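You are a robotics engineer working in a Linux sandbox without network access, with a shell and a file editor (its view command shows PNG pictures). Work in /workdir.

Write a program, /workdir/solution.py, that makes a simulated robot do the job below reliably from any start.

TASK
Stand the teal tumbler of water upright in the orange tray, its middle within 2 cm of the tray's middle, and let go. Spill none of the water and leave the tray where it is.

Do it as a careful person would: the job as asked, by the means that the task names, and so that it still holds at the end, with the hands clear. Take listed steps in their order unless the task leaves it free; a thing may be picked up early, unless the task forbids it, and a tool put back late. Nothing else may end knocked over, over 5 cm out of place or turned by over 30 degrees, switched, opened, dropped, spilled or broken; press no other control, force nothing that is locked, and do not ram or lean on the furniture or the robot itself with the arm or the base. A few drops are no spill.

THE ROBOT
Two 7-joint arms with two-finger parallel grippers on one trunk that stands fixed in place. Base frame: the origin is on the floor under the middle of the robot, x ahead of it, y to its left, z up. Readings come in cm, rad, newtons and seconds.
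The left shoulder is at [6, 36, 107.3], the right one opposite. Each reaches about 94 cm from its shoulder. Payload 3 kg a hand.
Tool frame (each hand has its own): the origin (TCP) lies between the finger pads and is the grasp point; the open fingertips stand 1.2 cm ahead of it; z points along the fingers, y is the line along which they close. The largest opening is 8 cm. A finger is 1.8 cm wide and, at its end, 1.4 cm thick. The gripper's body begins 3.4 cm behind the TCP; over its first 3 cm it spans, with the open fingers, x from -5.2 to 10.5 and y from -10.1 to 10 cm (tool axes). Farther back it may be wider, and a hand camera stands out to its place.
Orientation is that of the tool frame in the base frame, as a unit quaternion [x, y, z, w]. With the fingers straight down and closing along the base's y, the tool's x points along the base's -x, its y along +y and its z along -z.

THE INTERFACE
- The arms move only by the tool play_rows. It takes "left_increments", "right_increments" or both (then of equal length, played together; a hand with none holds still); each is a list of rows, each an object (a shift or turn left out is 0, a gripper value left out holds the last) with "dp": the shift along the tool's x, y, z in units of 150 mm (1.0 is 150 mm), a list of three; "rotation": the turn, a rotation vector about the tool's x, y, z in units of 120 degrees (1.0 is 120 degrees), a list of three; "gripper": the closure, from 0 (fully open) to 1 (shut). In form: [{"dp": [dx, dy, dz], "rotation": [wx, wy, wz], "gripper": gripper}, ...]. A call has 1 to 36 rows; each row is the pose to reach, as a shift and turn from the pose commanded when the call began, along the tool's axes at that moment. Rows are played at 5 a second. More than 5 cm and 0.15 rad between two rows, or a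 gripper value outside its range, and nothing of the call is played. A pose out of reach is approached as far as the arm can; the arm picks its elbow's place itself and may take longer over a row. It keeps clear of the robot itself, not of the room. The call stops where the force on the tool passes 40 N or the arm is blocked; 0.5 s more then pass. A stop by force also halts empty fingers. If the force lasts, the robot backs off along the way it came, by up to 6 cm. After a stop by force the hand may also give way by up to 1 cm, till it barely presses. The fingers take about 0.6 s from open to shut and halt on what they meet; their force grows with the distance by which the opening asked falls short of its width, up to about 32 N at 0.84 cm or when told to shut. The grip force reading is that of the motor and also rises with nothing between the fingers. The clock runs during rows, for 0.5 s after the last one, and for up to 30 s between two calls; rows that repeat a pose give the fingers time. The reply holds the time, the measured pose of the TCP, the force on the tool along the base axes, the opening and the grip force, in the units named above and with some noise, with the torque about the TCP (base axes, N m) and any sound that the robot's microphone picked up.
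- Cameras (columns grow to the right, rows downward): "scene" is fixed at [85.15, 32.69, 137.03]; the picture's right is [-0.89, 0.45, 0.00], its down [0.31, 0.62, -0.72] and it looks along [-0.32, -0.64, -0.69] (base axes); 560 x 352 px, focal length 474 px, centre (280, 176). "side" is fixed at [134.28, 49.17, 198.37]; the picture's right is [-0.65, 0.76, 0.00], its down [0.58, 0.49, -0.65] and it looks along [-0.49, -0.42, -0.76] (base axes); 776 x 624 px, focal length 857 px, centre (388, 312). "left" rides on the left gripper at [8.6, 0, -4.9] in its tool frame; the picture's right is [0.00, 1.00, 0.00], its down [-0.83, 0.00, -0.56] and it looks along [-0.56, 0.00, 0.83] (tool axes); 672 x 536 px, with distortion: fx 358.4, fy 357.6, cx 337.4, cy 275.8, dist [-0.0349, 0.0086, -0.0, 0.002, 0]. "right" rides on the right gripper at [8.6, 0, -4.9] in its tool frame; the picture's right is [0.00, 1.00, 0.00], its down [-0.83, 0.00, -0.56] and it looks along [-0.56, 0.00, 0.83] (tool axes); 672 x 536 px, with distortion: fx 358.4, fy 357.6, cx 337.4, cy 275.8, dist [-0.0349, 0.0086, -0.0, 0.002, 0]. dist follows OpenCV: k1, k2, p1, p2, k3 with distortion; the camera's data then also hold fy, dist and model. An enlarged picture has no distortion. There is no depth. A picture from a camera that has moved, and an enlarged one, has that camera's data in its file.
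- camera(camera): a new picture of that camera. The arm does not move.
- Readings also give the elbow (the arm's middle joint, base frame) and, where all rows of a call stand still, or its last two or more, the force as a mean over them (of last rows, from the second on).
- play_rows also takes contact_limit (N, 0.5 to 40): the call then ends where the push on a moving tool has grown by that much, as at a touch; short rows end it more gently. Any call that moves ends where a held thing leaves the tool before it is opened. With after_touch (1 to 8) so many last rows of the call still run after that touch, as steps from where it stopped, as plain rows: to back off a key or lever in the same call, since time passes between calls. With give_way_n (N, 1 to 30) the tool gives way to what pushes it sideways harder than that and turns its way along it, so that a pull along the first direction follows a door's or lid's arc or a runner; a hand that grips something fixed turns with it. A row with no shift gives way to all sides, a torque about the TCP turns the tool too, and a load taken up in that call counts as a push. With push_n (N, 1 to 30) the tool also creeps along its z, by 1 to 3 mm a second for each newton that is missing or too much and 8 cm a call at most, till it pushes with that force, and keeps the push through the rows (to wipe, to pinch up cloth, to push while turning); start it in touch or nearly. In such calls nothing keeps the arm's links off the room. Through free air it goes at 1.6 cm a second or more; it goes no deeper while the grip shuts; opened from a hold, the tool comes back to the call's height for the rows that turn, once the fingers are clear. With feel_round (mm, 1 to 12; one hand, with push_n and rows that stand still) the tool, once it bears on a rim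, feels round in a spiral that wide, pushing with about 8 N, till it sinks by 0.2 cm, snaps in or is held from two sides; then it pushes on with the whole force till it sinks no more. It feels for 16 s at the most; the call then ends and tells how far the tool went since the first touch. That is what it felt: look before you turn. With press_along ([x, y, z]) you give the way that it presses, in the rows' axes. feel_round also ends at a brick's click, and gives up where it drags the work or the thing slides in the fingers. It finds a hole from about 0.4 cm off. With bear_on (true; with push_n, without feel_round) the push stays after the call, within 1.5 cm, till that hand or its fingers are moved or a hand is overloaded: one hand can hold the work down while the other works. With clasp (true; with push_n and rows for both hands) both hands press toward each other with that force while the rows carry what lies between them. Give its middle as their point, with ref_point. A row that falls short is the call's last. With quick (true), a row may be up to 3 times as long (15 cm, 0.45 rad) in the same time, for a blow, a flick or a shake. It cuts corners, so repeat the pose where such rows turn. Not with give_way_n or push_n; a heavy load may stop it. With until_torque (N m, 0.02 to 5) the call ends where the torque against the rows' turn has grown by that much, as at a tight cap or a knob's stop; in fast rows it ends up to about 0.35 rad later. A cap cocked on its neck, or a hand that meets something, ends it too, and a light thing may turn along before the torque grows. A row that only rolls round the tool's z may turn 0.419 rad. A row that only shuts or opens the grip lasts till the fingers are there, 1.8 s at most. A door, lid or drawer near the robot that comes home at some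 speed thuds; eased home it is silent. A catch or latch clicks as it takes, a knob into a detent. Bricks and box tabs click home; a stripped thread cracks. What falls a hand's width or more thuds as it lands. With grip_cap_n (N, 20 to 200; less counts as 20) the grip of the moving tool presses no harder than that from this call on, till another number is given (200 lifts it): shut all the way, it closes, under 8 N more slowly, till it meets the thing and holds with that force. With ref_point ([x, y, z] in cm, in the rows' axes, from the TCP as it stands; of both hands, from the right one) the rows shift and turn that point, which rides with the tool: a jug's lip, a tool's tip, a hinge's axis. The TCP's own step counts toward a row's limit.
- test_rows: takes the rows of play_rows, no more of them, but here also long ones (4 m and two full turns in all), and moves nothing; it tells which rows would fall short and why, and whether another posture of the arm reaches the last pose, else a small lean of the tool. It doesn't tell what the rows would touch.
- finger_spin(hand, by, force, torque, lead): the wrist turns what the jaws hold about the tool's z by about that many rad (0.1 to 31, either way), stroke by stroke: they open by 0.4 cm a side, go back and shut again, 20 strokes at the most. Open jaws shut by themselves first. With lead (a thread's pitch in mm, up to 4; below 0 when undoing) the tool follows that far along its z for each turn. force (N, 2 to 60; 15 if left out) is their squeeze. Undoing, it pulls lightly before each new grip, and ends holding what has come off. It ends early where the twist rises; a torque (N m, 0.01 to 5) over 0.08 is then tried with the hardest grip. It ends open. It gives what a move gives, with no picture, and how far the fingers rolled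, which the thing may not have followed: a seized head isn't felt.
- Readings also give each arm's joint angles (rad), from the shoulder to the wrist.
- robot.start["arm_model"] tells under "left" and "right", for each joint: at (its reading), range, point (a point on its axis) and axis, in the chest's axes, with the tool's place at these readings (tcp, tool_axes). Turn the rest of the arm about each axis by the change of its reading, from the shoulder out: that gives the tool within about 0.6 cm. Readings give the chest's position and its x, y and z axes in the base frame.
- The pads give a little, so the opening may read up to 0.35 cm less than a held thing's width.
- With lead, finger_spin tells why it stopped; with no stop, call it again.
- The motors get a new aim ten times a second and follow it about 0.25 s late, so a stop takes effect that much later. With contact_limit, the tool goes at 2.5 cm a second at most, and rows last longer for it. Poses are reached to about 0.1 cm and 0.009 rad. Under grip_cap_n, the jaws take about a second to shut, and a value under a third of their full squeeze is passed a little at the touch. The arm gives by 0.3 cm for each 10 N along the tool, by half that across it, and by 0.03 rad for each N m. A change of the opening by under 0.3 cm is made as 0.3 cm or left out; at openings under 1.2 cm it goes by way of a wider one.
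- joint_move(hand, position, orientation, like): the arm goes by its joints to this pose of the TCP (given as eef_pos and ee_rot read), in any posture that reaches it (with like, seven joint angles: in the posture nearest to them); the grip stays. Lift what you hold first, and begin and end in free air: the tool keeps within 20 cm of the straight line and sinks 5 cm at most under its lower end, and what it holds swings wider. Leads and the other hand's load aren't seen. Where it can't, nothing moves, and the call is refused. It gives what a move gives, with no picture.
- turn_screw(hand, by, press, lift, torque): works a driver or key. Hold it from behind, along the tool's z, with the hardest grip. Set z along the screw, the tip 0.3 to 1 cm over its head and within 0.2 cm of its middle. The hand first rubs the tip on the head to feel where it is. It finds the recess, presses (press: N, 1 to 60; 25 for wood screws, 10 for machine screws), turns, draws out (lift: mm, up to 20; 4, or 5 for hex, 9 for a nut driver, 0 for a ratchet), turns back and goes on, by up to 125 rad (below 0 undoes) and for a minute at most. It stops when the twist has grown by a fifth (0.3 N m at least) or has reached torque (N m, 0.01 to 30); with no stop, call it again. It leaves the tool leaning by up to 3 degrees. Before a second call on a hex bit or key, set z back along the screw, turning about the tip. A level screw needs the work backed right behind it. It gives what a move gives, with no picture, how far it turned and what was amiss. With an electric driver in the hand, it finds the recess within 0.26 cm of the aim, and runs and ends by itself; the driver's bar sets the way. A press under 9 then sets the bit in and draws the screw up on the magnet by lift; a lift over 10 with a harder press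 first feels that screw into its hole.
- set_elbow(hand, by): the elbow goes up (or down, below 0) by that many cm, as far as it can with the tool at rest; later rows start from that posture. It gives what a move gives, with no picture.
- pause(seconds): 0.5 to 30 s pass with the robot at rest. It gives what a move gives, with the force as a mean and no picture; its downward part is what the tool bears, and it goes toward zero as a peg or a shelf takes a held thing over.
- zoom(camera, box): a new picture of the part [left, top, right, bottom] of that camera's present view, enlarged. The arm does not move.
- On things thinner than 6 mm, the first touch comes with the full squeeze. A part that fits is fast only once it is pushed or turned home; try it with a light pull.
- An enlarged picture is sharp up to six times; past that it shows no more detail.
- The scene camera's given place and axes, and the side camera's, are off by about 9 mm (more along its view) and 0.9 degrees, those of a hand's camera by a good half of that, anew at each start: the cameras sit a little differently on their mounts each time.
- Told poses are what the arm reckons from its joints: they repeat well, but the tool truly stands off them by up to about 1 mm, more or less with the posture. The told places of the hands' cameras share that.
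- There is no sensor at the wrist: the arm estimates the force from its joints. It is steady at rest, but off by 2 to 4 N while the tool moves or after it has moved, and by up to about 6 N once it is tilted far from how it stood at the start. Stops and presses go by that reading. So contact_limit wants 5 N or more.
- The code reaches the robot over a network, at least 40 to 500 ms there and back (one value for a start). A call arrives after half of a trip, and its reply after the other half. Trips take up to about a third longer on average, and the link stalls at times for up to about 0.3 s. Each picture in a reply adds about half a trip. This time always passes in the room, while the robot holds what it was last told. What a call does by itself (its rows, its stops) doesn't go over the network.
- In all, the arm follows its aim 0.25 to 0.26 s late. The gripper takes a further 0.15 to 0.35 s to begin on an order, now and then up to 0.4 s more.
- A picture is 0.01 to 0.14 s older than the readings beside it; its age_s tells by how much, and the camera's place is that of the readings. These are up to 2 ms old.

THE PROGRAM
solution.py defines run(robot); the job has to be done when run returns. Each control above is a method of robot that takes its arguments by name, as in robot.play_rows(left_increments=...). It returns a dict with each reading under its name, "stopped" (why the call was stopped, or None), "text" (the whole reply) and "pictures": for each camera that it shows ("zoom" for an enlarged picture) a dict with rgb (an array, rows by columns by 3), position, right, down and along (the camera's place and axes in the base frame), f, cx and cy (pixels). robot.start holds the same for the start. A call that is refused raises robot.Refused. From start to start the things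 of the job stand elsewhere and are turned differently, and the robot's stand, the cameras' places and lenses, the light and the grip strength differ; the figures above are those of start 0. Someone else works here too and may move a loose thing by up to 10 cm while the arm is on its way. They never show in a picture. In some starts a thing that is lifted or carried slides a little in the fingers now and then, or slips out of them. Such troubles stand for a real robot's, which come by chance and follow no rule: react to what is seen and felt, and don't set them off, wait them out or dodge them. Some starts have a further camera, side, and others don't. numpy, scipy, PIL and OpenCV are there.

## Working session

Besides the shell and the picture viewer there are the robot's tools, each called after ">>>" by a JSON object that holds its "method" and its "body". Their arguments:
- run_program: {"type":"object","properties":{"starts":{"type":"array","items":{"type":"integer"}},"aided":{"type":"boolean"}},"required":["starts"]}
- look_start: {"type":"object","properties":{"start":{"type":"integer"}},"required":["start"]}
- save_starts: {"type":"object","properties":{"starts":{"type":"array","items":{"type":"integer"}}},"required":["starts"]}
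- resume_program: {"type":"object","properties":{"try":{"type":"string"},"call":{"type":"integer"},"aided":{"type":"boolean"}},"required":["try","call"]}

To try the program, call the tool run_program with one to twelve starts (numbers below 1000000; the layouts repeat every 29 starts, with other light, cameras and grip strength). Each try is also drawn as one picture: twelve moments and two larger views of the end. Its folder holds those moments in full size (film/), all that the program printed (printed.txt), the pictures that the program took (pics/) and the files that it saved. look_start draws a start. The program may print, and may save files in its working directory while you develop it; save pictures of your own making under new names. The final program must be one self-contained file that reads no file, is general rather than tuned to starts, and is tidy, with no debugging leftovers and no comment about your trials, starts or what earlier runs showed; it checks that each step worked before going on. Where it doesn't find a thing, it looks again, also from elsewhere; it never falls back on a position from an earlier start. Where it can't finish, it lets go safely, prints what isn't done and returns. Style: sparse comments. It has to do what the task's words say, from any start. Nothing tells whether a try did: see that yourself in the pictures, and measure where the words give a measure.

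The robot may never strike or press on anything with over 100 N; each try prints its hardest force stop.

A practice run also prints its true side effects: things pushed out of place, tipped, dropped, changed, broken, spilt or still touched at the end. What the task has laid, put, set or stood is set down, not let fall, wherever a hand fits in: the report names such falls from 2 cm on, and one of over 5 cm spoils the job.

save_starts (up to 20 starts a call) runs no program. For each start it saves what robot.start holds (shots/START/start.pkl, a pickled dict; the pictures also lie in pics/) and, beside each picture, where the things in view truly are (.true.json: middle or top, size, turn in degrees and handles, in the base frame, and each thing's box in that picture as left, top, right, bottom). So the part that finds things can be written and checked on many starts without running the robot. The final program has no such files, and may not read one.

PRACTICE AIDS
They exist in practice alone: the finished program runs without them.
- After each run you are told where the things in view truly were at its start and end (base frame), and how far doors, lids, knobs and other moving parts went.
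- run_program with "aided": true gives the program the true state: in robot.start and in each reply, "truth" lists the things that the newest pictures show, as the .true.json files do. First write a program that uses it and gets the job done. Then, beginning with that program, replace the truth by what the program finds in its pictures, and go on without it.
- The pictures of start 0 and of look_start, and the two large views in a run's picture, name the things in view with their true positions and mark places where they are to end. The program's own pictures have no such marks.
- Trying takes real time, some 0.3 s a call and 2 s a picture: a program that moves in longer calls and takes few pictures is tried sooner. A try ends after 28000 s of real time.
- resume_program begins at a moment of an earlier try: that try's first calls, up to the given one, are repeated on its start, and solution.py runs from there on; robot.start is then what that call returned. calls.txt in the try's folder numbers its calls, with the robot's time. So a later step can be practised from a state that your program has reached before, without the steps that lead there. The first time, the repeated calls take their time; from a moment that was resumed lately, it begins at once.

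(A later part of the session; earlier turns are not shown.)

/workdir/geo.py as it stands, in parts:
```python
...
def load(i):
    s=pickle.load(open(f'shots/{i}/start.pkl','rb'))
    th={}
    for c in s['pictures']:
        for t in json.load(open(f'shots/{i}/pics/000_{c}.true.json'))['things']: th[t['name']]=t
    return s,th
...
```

```bash
cd /workdir; cat > exp_common.py <<'E'
import pickle
import numpy as np
from scipy.spatial.transform import Rotation as Rot
UP=np.array([0,0,1.])
def tool(yaw,pitch,roll=0):
    return Rot.from_euler('ZY',[yaw,-pitch],degrees=True).as_matrix()@np.diag([-1.,1,-1])@Rot.from_euler('z',roll,degrees=True).as_matrix()
class Bot:
    def __init__(s,robot):
        s.r=robot; s.st=dict(robot.start); s.log=[]
    def pose(s,h):
        return np.array(s.st[h+'_eef_pos'],float),Rot.from_quat(s.st[h+'_ee_rot']).as_matrix()
    def call(s,name,tag='',**kw):
        r=getattr(s.r,name)(**kw)
        s.st.update({k:v for k,v in r.items()})
        s.log.append((tag,name,r))
        print('##',tag,name,list(r.get('pictures',{}) or {}),r['text'].replace('\n',' | ')[:900])
        return r
    def rows(s,h,p,R,speed=20,n=None):
        p0,R0=s.pose(h)
        d=R0.T@(p-p0); w=Rot.from_matrix(R0.T@R).as_rotvec()
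        n=n or int(min(36,max(3,np.ceil(1.6*max(np.linalg.norm(d)/(speed/5),np.linalg.norm(w)/0.14)))))
        u=(1-np.cos(np.pi*np.arange(1,n+1)/n))/2
        return [{'dp':list(d*k/15),'rotation':list(w*k/np.radians(120))} for k in u]
    def go(s,h,p,R,tag='',speed=20,n=None,**kw):
        r=s.call('play_rows',tag,**{h+'_increments':s.rows(h,p,R,speed,n)},**kw)
        q,Q=s.pose(h); print('   err',np.round(q-p,2),np.round(Rot.from_matrix(Q@R.T).as_rotvec(degrees=True),2))
        return r
    def grip(s,h,g,tag='',n=3,**kw):
        return s.call('play_rows',tag,**{h+'_increments':[{'gripper':g}]*n},**kw)
    def save(s):
        pickle.dump((s.r.start,s.log),open('log.pkl','wb'))
E
cat > exp1.py <<'E'
def run(robot):
    b=Bot(robot)
    th={t['name']:t for t in robot.start['truth']}
    print(th)
    T=np.array(th['teal tumbler']['centre']);O=np.array(th['orange tray']['centre'])
    n=np.array(th['flush knob']['axis']);n/=np.linalg.norm(n);yaw=np.degrees(np.arctan2(n[1],n[0]))
    h,o='right','left'
    try:
        p,R=b.pose(o)
        b.go(o,p+np.array([-12,18,6.]),R,'park')
        G=T+[0,0,5-1.8]; Rg=tool(yaw,25)
        V=G-9*n+7*UP
        b.go(h,V,Rg,'v0'); b.call('camera','v0',camera=h)
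        for k,(y,pt,ro,dv) in enumerate([(0,25,30,0),(0,25,-30,0),(0,0,0,1),(20,10,0,0),(-20,10,0,0),(0,40,0,-1)]):
            b.go(h,V+dv*(2*UP+3*n),tool(yaw+y,pt,ro),f'v{k+1}')
        b.go(h,G-6*n,Rg,'pre'); b.go(h,G-6*n,Rg,'pre2')
        r=b.call('camera','prec',camera=h)
        th={t['name']:t for t in r['truth']}; T=np.array(th['teal tumbler']['centre']); G=T+[0,0,5-1.8]
        b.go(h,G-6*n,Rg,'pre3')
        b.go(h,G-2.5*n,Rg,'near',speed=4)
        b.go(h,G,Rg,'at',speed=3,contact_limit=6)
        b.grip(h,1.0,'grip',n=7,grip_cap_n=20)
        b.call('pause','p',seconds=1)
        b.go(h,G+1.5*UP,Rg,'lift1',speed=3)
        b.call('pause','p',seconds=1)
        b.go(h,G+8*UP-3*n,Rg,'lift2',speed=6)
        P=np.array([O[0],O[1],G[2]+0.4]); Rp=tool(yaw+25,25)
        r=b.go(h,P+7.6*UP,Rp,'carry',speed=10)
        b.go(h,P+1*UP,Rp,'lower',speed=5)
        b.go(h,P-0.3*UP,Rp,'set',n=12,contact_limit=5)
        b.call('pause','p',seconds=1)
        b.grip(h,0.0,'open',n=4)
        m=Rp[:,2]*[1,1,0];m/=np.linalg.norm(m)
        b.go(h,P-9*m+7*UP,Rp,'back',speed=8)
    finally:
        b.save()
E
cat exp_common.py exp1.py > solution.py
```

```text
(no output)
```

>>> {"method": "run_program", "body": {"starts": [0], "aided": true}}

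```text
start 0: the program ran to its end; ended at 58 s after 26 calls; force stops 0; side effects: none; picture: runs/003_start0/film.png
truly, at the start (base frame, cm): teal tumbler middle [65.4, -31.3, 70.1], turned -23.0 degrees; tray top [80.8, -9.7, 65.5], turned -136.0 degrees; flush knob middle [69.8, -31.3, 104.4], slid to -0.0 (shut 0.0, open 0.8); orange tray middle [80.8, -9.7, 68.0], turned -136.0 degrees
truly, at the end (base frame, cm): teal tumbler middle [80.8, -9.7, 70.5], turned 4.0 degrees; tray top [80.8, -9.7, 65.5], turned -136.0 degrees; orange tray middle [80.8, -9.7, 68.0], turned -136.0 degrees; flush knob middle [69.8, -31.3, 104.4], slid to -0.0 (shut 0.0, open 0.8); angle valve knob middle [75.7, -0.4, 45.9], turned to 0.0 degrees (shut 0.0, open 90.0); hand spray lever middle [82.5, 0.7, 47.3], turned to -0.0 degrees (shut 0.0, open 8.0); chrome hand spray middle [80.5, 2.6, 45.1], turned -135.0 degrees
truly, parts that move: flush knob slides from 0 (shut) to 8 (open) mm: -0 at the start, -0 to -0 on the way, -0 at the end; toilet lid turns from 0 (shut) to 98 (open) degrees: -0 at the start, -0 to -0 on the way, -0 at the end; toilet seat turns from 0 (shut) to 96 (open) degrees: -0 at the start, -0 to -0 on the way, -0 at the end; angle valve knob turns from 0 (shut) to 90 (open) degrees: 0 at the start, 0 to 0 on the way, 0 at the end; hand spray lever turns from 0 (shut) to 8 (open) degrees: -0 at the start, -0 to -0 on the way, -0 at the end
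5, -0.42] | left_wrist_torque: [0.25, -0.08, -0.08] | left_gripper_width: 8.0 | left_finger_force: 0.1 | left_joint angles: [0.318, -0.419, -0.01, 2.621, -0.005, 0.941, 0.311] | left_elbow: [1.0, 37.82, 139.49] | right_eef_pos: [80.78, -9.65, 73.63] | right_ee_rot: [0.17, 0.961, -0.039, 0.213] | right_wrist_force: [0.8, -3.6, 0.9] | right_mean force: [0.73, -3.53, 0.8] | right_wrist_torque: [0.27, -0.01, 0.04] | right_gripper_width: 7.06 | right_finger_force: 17.7 | right_joint angles: [0.524, 1.166, -0.229, 1.234, -0.239, 0.459, 1.014] | right_elbow: [34.8, -21.51, 112.41] | chest position: [-0.02, -0.0, 107.3] | chest axes: [[1.0, 0.0, 0.0], [0.0, 1.0, 0.0], [0.0, 0.0, 1.0]]
## open play_rows [] clock: 54.6 | left_eef_pos: [43.5, 24.12, 102.85] | left_ee_rot: [0.0, 1.0, 0.0, 0.0] | left_wrist_force: [0.3, -1.2, -0.5] | left_mean force: [0.24, -1.16, -0.43] | left_wrist_torque: [0.25, -0.09, -0.07] | left_gripper_width: 8.0 | left_finger_force: 0.1 | left_joint angles: [0.318, -0.419, -0.01, 2.621, -0.005, 0.941, 0.311] | left_elbow: [1.0, 37.82, 139.49] | right_eef_pos: [80.78, -9.65, 73.63] | right_ee_rot: [0.17, 0.961, -0.039, 0.213] | right_wrist_force: [0.8, -3.5, 0.7] | right_mean force: [0.68, -3.58, 0.72] | right_wrist_torque: [0.24, 0.06, 0.05] | right_gripper_width: 8.0 | right_finger_force: 0.1 | right_joint angles: [0.524, 1.166, -0.229, 1.234, -0.239, 0.459, 1.014] | right_elbow: [34.8, -21.51, 112.41] | right joints allow a turn about the tool's z of: [1.571, -5.061] | chest position: [-0.02, -0.0, 107.3] | chest axes: [[1.0, 0.0, 0.0], [0.0, 1.0, 0.0], [0.0, 0.0, 1
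## back play_rows [] clock: 57.8 | left_eef_pos: [43.5, 24.13, 102.84] | left_ee_rot: [0.0, 1.0, 0.0, 0.0] | left_wrist_force: [0.3, -0.9, -0.4] | left_wrist_torque: [0.22, -0.08, -0.08] | left_gripper_width: 8.0 | left_finger_force: 0.1 | left_joint angles: [0.318, -0.421, -0.01, 2.621, -0.005, 0.941, 0.311] | left_elbow: [1.0, 37.82, 139.49] | right_eef_pos: [72.36, -6.6, 80.65] | right_ee_rot: [0.17, 0.961, -0.039, 0.213] | right_wrist_force: [1.3, -2.2, -1.0] | right_wrist_torque: [0.12, 0.03, 0.12] | right_gripper_width: 8.0 | right_finger_force: 0.1 | right_joint angles: [0.712, 0.833, -0.309, 1.682, -0.291, 0.382, 1.138] | right_elbow: [29.3, -19.2, 122.81] | right joints allow a turn about the tool's z of: [1.745, -5.236] | chest position: [-0.02, -0.0, 107.3] | chest axes: [[1.0, 0.0, 0.0], [0.0, 1.0, 0.0], [0.0, 0.0, 1.0]]
   err [ 0.02  0.02 -0.05] [-0.14  0.03 -0.1 ]
```

View /workdir/runs/003_start0/film.png

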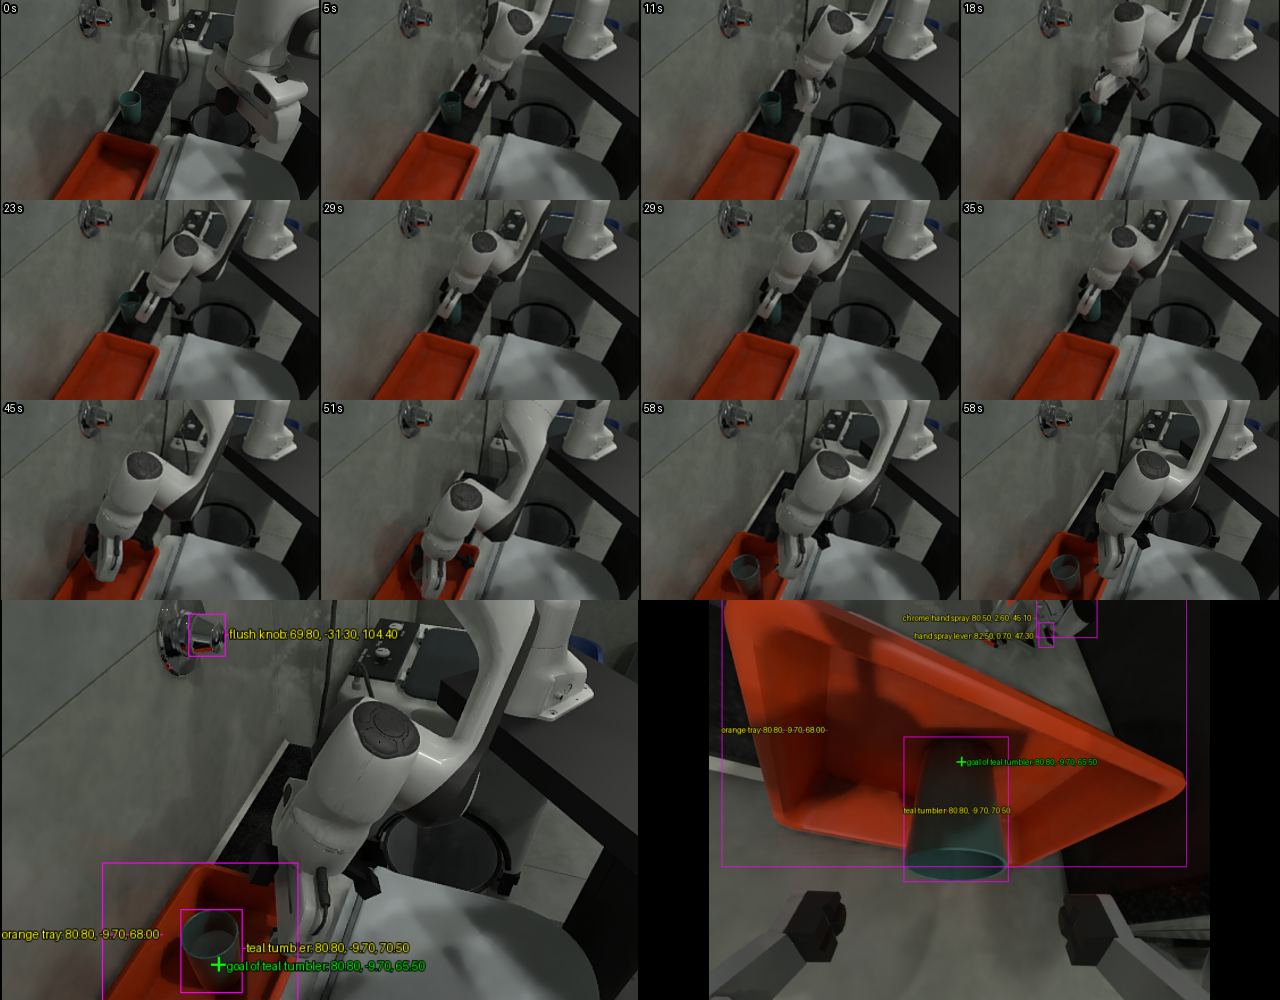

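```bash
cd /workdir; ls -R runs/003_start0 | head -60; cat runs/003_start0/calls.txt | cut -c1-200; python3 - <<'E'
import pickle
s,log=pickle.load(open('runs/003_start0/log.pkl','rb'))
for tag,name,r in log:
    print(tag,name,r.get('clock'),r.get('stopped'),r.get('right_eef_pos'),r.get('right_wrist_force'),r.get('right_mean force'),r.get('right_gripper_width'),r.get('right_finger_force'),list(r['pictures']),[ (t['centre'],t['tilt']) for t in r.get('truth',[]) if t['name']=='teal tumbler'])
print(log[2][2]['text']); print(log[2][2].keys()); print(log[-4][2]['text'])
E
grep -E "err" runs/003_start0/printed.txt
```

```text
runs/003_start0:
calls.txt
film
film.png
log.pkl
pics
printed.txt
solution.py

runs/003_start0/film:
00_0s.png
01_5s.png
02_11s.png
03_18s.png
04_23s.png
05_29s.png
06_29s.png
07_35s.png
08_45s.png
09_51s.png
10_58s.png
11_58s.png

runs/003_start0/pics:
000_left.json
000_left.png
000_right.json
000_right.png
000_scene.json
000_scene.png
000_side.json
000_side.png
004_right.json
004_right.png
016_right.json
016_right.png
1 2.5 s play_rows
2 5.5 s play_rows
3 5.7 s camera
4 7.8 s play_rows
5 11.1 s play_rows
6 13.5 s play_rows
7 15.2 s play_rows
8 17.8 s play_rows
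9 20.1 s play_rows
10 21.7 s play_rows
11 23.0 s play_rows
12 23.2 s camera
13 24.7 s play_rows
14 26.8 s play_rows
15 28.9 s play_rows
16 31.6 s play_rows
17 33.4 s pause
18 35.1 s play_rows
19 36.9 s pause
20 39.7 s play_rows
21 44.6 s play_rows
22 47.6 s play_rows
23 50.9 s play_rows
24 52.6 s pause
25 54.6 s play_rows
26 57.8 s play_rows
park play_rows 2.5 None [49.57, -41.37, 94.9] [0.4, -1.0, 0.5] None 8.0 0.0 [] [([65.4, -31.3, 70.1], 0)]
v0 play_rows 5.5 None [59.08, -24.96, 80.35] [-1.2, -4.8, -0.5] None 8.0 0.0 [] [([65.4, -31.3, 70.1], 0)]
v0 camera None None None None None None None ['right'] [([65.4, -31.3, 70.1], 0)]
v1 play_rows 7.8 None [58.95, -24.95, 80.26] [0.1, -3.5, 0.0] None 8.0 0.1 [] [([65.4, -31.3, 70.1], 0)]
v2 play_rows 11.1 None [59.12, -24.95, 80.3] [-1.3, -3.7, -0.2] None 8.0 0.0 [] [([65.4, -31.3, 70.1], 0)]
v3 play_rows 13.5 None [61.08, -27.09, 82.3] [-0.5, -1.8, -1.1] None 8.0 0.0 [] [([65.4, -31.3, 70.1], 0)]
v4 play_rows 15.2 None [59.05, -24.93, 80.31] [-0.9, -3.1, -0.8] None 8.0 0.0 [] [([65.4, -31.3, 70.1], 0)]
v5 play_rows 17.8 None [59.05, -24.91, 80.3] [-0.4, -2.6, 0.0] None 8.0 0.0 [] [([65.4, -31.3, 70.1], 0)]
v6 play_rows 20.1 None [56.95, -22.88, 78.32] [1.2, -4.1, 0.4] None 8.0 0.1 [] [([65.4, -31.3, 70.1], 0)]
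pre play_rows 21.7 None [61.12, -26.93, 73.22] [0.4, -1.5, -0.7] None 8.0 0.1 [] [([65.4, -31.3, 70.1], 0)]
pre2 play_rows 23.0 None [61.18, -27.08, 73.33] [0.5, 0.0, -1.3] None 8.0 0.0 [] [([65.4, -31.3, 70.1], 0)]
prec camera None None None None None None None ['right'] [([65.4, -31.3, 70.1], 0)]
pre3 play_rows 24.7 None [61.17, -27.08, 73.33] [-0.1, -1.3, -0.9] None 8.0 0.0 [] [([65.4, -31.3, 70.1], 0)]
near play_rows 26.8 None [63.61, -29.51, 73.33] [-2.4, -0.6, 0.4] None 8.0 0.0 [] [([65.4, -31.3, 70.1], 0)]
at play_rows 28.9 None [65.35, -31.29, 73.25] [-1.1, -0.4, -1.8] None 8.0 0.0 [] [([65.4, -31.3, 70.1], 0)]
grip play_rows 31.6 None [65.33, -31.3, 73.24] [-1.0, -0.7, -1.7] [-1.18, -0.59, -1.74] 7.1 19.0 [] [([65.4, -31.3, 70.1], 0)]
p pause 33.4 None [65.34, -31.3, 73.24] [-1.2, -0.6, -1.7] [-1.18, -0.62, -1.77] 7.1 19.2 [] [([65.4, -31.3, 70.1], 0)]
lift1 play_rows 35.1 None [65.44, -31.31, 74.78] [1.1, -2.2, -5.0] None 7.1 18.8 [] [([65.5, -31.3, 71.6], 0)]
p pause 36.9 None [65.45, -31.33, 74.82] [0.3, -2.8, -4.0] [0.43, -2.41, -4.25] 7.1 19.0 [] [([65.5, -31.3, 71.7], 0)]
lift2 play_rows 39.7 None [63.29, -29.22, 81.26] [1.2, -3.2, -2.5] None 7.1 19.0 [] [([63.3, -29.2, 78.1], 1)]
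carry play_rows 44.6 None [80.78, -9.72, 81.23] [-1.8, -5.8, -2.5] None 7.06 17.9 [] [([80.9, -9.7, 78.1], 1)]
lower play_rows 47.6 None [80.82, -9.72, 74.81] [1.6, -2.4, 0.2] None 7.06 18.2 [] [([80.9, -9.7, 71.7], 0)]
set play_rows 50.9 stopped in row 12 (right hand): the force on the tool changed by as much as was asked; the commanded pose now lies on the row's line, as far along as the tool got [80.92, -9.61, 73.65] [-1.0, -3.5, 0.7] None 7.06 18.3 [] [([81.0, -9.6, 70.5], 1)]
p pause 52.6 None [80.78, -9.65, 73.63] [0.8, -3.6, 0.9] [0.73, -3.53, 0.8] 7.06 17.7 [] [([80.9, -9.7, 70.5], 1)]
open play_rows 54.6 None [80.78, -9.65, 73.63] [0.8, -3.5, 0.7] [0.68, -3.58, 0.72] 8.0 0.1 [] [([80.8, -9.7, 70.5], 0)]
back play_rows 57.8 None [72.36, -6.6, 80.65] [1.3, -2.2, -1.0] None 8.0 0.1 [] [([80.8, -9.7, 70.5], 0)]
taken
dict_keys(['stopped', 'text', 'taken', 'truth', 'pictures'])
clock: 50.9
left_eef_pos: [43.5, 24.13, 102.84]
left_ee_rot: [0.0, 1.0, 0.0, 0.0]
left_wrist_force: [0.2, -1.2, -0.4]
left_wrist_torque: [0.24, -0.07, -0.07]
left_gripper_width: 8.0
left_finger_force: 0.0
left_joint angles: [0.318, -0.419, -0.01, 2.621, -0.005, 0.941, 0.311]
left_elbow: [1.0, 37.82, 139.49]
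right_eef_pos: [80.92, -9.61, 73.65]
right_ee_rot: [0.17, 0.961, -0.039, 0.213]
right_wrist_force: [-1.0, -3.5, 0.7]
right_wrist_torque: [0.3, -0.08, 0.05]
right_gripper_width: 7.06
right_finger_force: 18.3
right_joint angles: [0.522, 1.169, -0.227, 1.223, -0.237, 0.464, 1.011]
right_elbow: [34.91, -21.5, 112.2]
right joints allow a turn about the tool's z of: [1.571, -5.061]
chest position: [-0.02, -0.0, 107.3]
chest axes: [[1.0, 0.0, 0.0], [0.0, 1.0, 0.0], [0.0, 0.0, 1.0]]
stopped in row 12 (right hand): the force on the tool changed by as much as was asked; the commanded pose now lies on the row's line, as far along as the tool got
   err [-0.01  0.    0.08] [-0.11 -0.11  0.  ]
   err [ 0.04 -0.02  0.05] [ 0.14  0.06 -0.03]
   err [-0.09 -0.01 -0.04] [-0.06 -0.18 -0.15]
   err [ 0.08 -0.01  0.  ] [-0.1   0.06  0.51]
   err [-0.08 -0.03  0.  ] [ 0.04  0.11 -0.54]
   err [0.01 0.01 0.01] [-0.09 -0.2   0.3 ]
   err [0.01 0.03 0.  ] [ 0.05 -0.1   0.02]
   err [ 0.04 -0.07  0.02] [-0.14  0.32 -0.01]
   err [-0.04  0.13 -0.08] [-0.13 -0.34 -0.16]
   err [ 0.02 -0.02  0.03] [ 0.2   0.15 -0.14]
   err [ 0.01 -0.02  0.03] [0.09 0.14 0.37]
   err [-0.02  0.02  0.03] [ 0.1   0.2  -0.17]
   err [-0.05  0.01 -0.05] [-0.21 -0.19 -0.09]
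   err [ 0.04 -0.01 -0.02] [-0.08 -0.24 -0.17]
   err [ 0.01 -0.04 -0.04] [0.13 0.24 0.36]
   err [-0.02 -0.02 -0.07] [-0.16  0.06  0.03]
   err [ 0.02 -0.02  0.11] [ 0.28 -0.16  0.01]
   err [0.12 0.09 0.25] [-0.14  0.03 -0.1 ]
   err [ 0.02  0.02 -0.05] [-0.14  0.03 -0.1 ]
```

```bash
cd /workdir; cat > exp2.py <<'E'
def wrist(sh,p,R):
    d=p-20.7*R[:,2]-sh; ax=d@R[:,2]; rad=np.linalg.norm(d-ax*R[:,2])
    return np.hypot(ax,rad-8.8)
def run(robot):
    b=Bot(robot)
    th={t['name']:t for t in robot.start['truth']}
    T=np.array(th['teal tumbler']['centre']);O=np.array(th['orange tray']['centre'])
    n=np.array(th['flush knob']['axis']);n/=np.linalg.norm(n);yaw=np.degrees(np.arctan2(n[1],n[0]))
    SH={'left':np.array([6,36,107.3]),'right':np.array([6,-36,107.3])}
    h=min(SH,key=lambda h:max(wrist(SH[h],T+3*UP,tool(yaw,25)),wrist(SH[h],O+5*UP,tool(yaw,25))))
    o='left' if h=='right' else 'right'; sg=1 if h=='right' else -1
    def cam(tag,c=None): return b.call('camera',tag,camera=c or h)
    def truthT(r):
        return np.array({t['name']:t for t in r['truth']}['teal tumbler']['centre'])
    try:
        p,R=b.pose(o)
        b.go(o,np.array([42,sg*36,102.]),R,'park')
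        G=T+[0,0,5-1.8]; Rg=tool(yaw,25)
        V=G-10*n+8*UP
        b.go(h,V,Rg,'v0'); cam('v0')
        for k,(y,pt,ro,dv) in enumerate([(0,25,30,0),(0,25,-30,0),(0,0,0,1),(20,10,0,0),(-20,10,0,0),(0,40,0,-1)]):
            b.go(h,V+dv*(2*UP+3*n),tool(yaw+y,pt,ro),f'v{k+1}'); r=cam(f'v{k+1}')
        G=truthT(r)+[0,0,3.2]
        b.go(h,G-6*n,Rg,'pre'); r=cam('pre')
        G=truthT(r)+[0,0,3.2]
        b.go(h,G-6*n,Rg,'pre2')
        b.go(h,G-2.5*n,Rg,'near',speed=4); cam('near')
        b.go(h,G,Rg,'at',speed=3,contact_limit=6); cam('at'); cam('at','scene')
        b.grip(h,1.0,'grip',n=7,grip_cap_n=20); cam('grip')
        b.go(h,G+1.5*UP,Rg,'lift1',speed=3)
        b.go(h,G+8*UP-3*n,Rg,'lift2',speed=6); cam('lift2')
        P=np.array([O[0],O[1],G[2]+0.4]); yp=yaw+(25 if h=='right' else 0); Rp=tool(yp,25)
        r=b.go(h,P+7.6*UP,Rp,'carry',speed=10); r=cam('carry'); cam('carry',o); cam('carry','scene')
        O=np.array({t['name']:t for t in r['truth']}['orange tray']['centre']);P=np.array([O[0],O[1],G[2]+0.4])
        b.go(h,P+7.6*UP,Rp,'carry2',speed=10)
        b.go(h,P+1*UP,Rp,'lower',speed=5); cam('lower')
        b.go(h,P-0.3*UP,Rp,'set',n=12,contact_limit=5)
        b.call('pause','p',seconds=1); cam('set')
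        b.grip(h,0.0,'open',n=4); cam('open')
        m=Rp[:,2]*[1,1,0];m/=np.linalg.norm(m)
        b.go(h,P-9*m+7*UP,Rp,'back',speed=8); cam('back')
        b.go(h,P-10*m+16*UP,tool(yaw,0),'back2',speed=15); cam('back2'); cam('back2','scene')
    finally:
        b.save()
E
sed -i "s/print('##',tag,name.*/print('##',tag,name,r.get('stopped'))/" exp_common.py
cat exp_common.py exp2.py > solution.py
```

```text
(no output)
```

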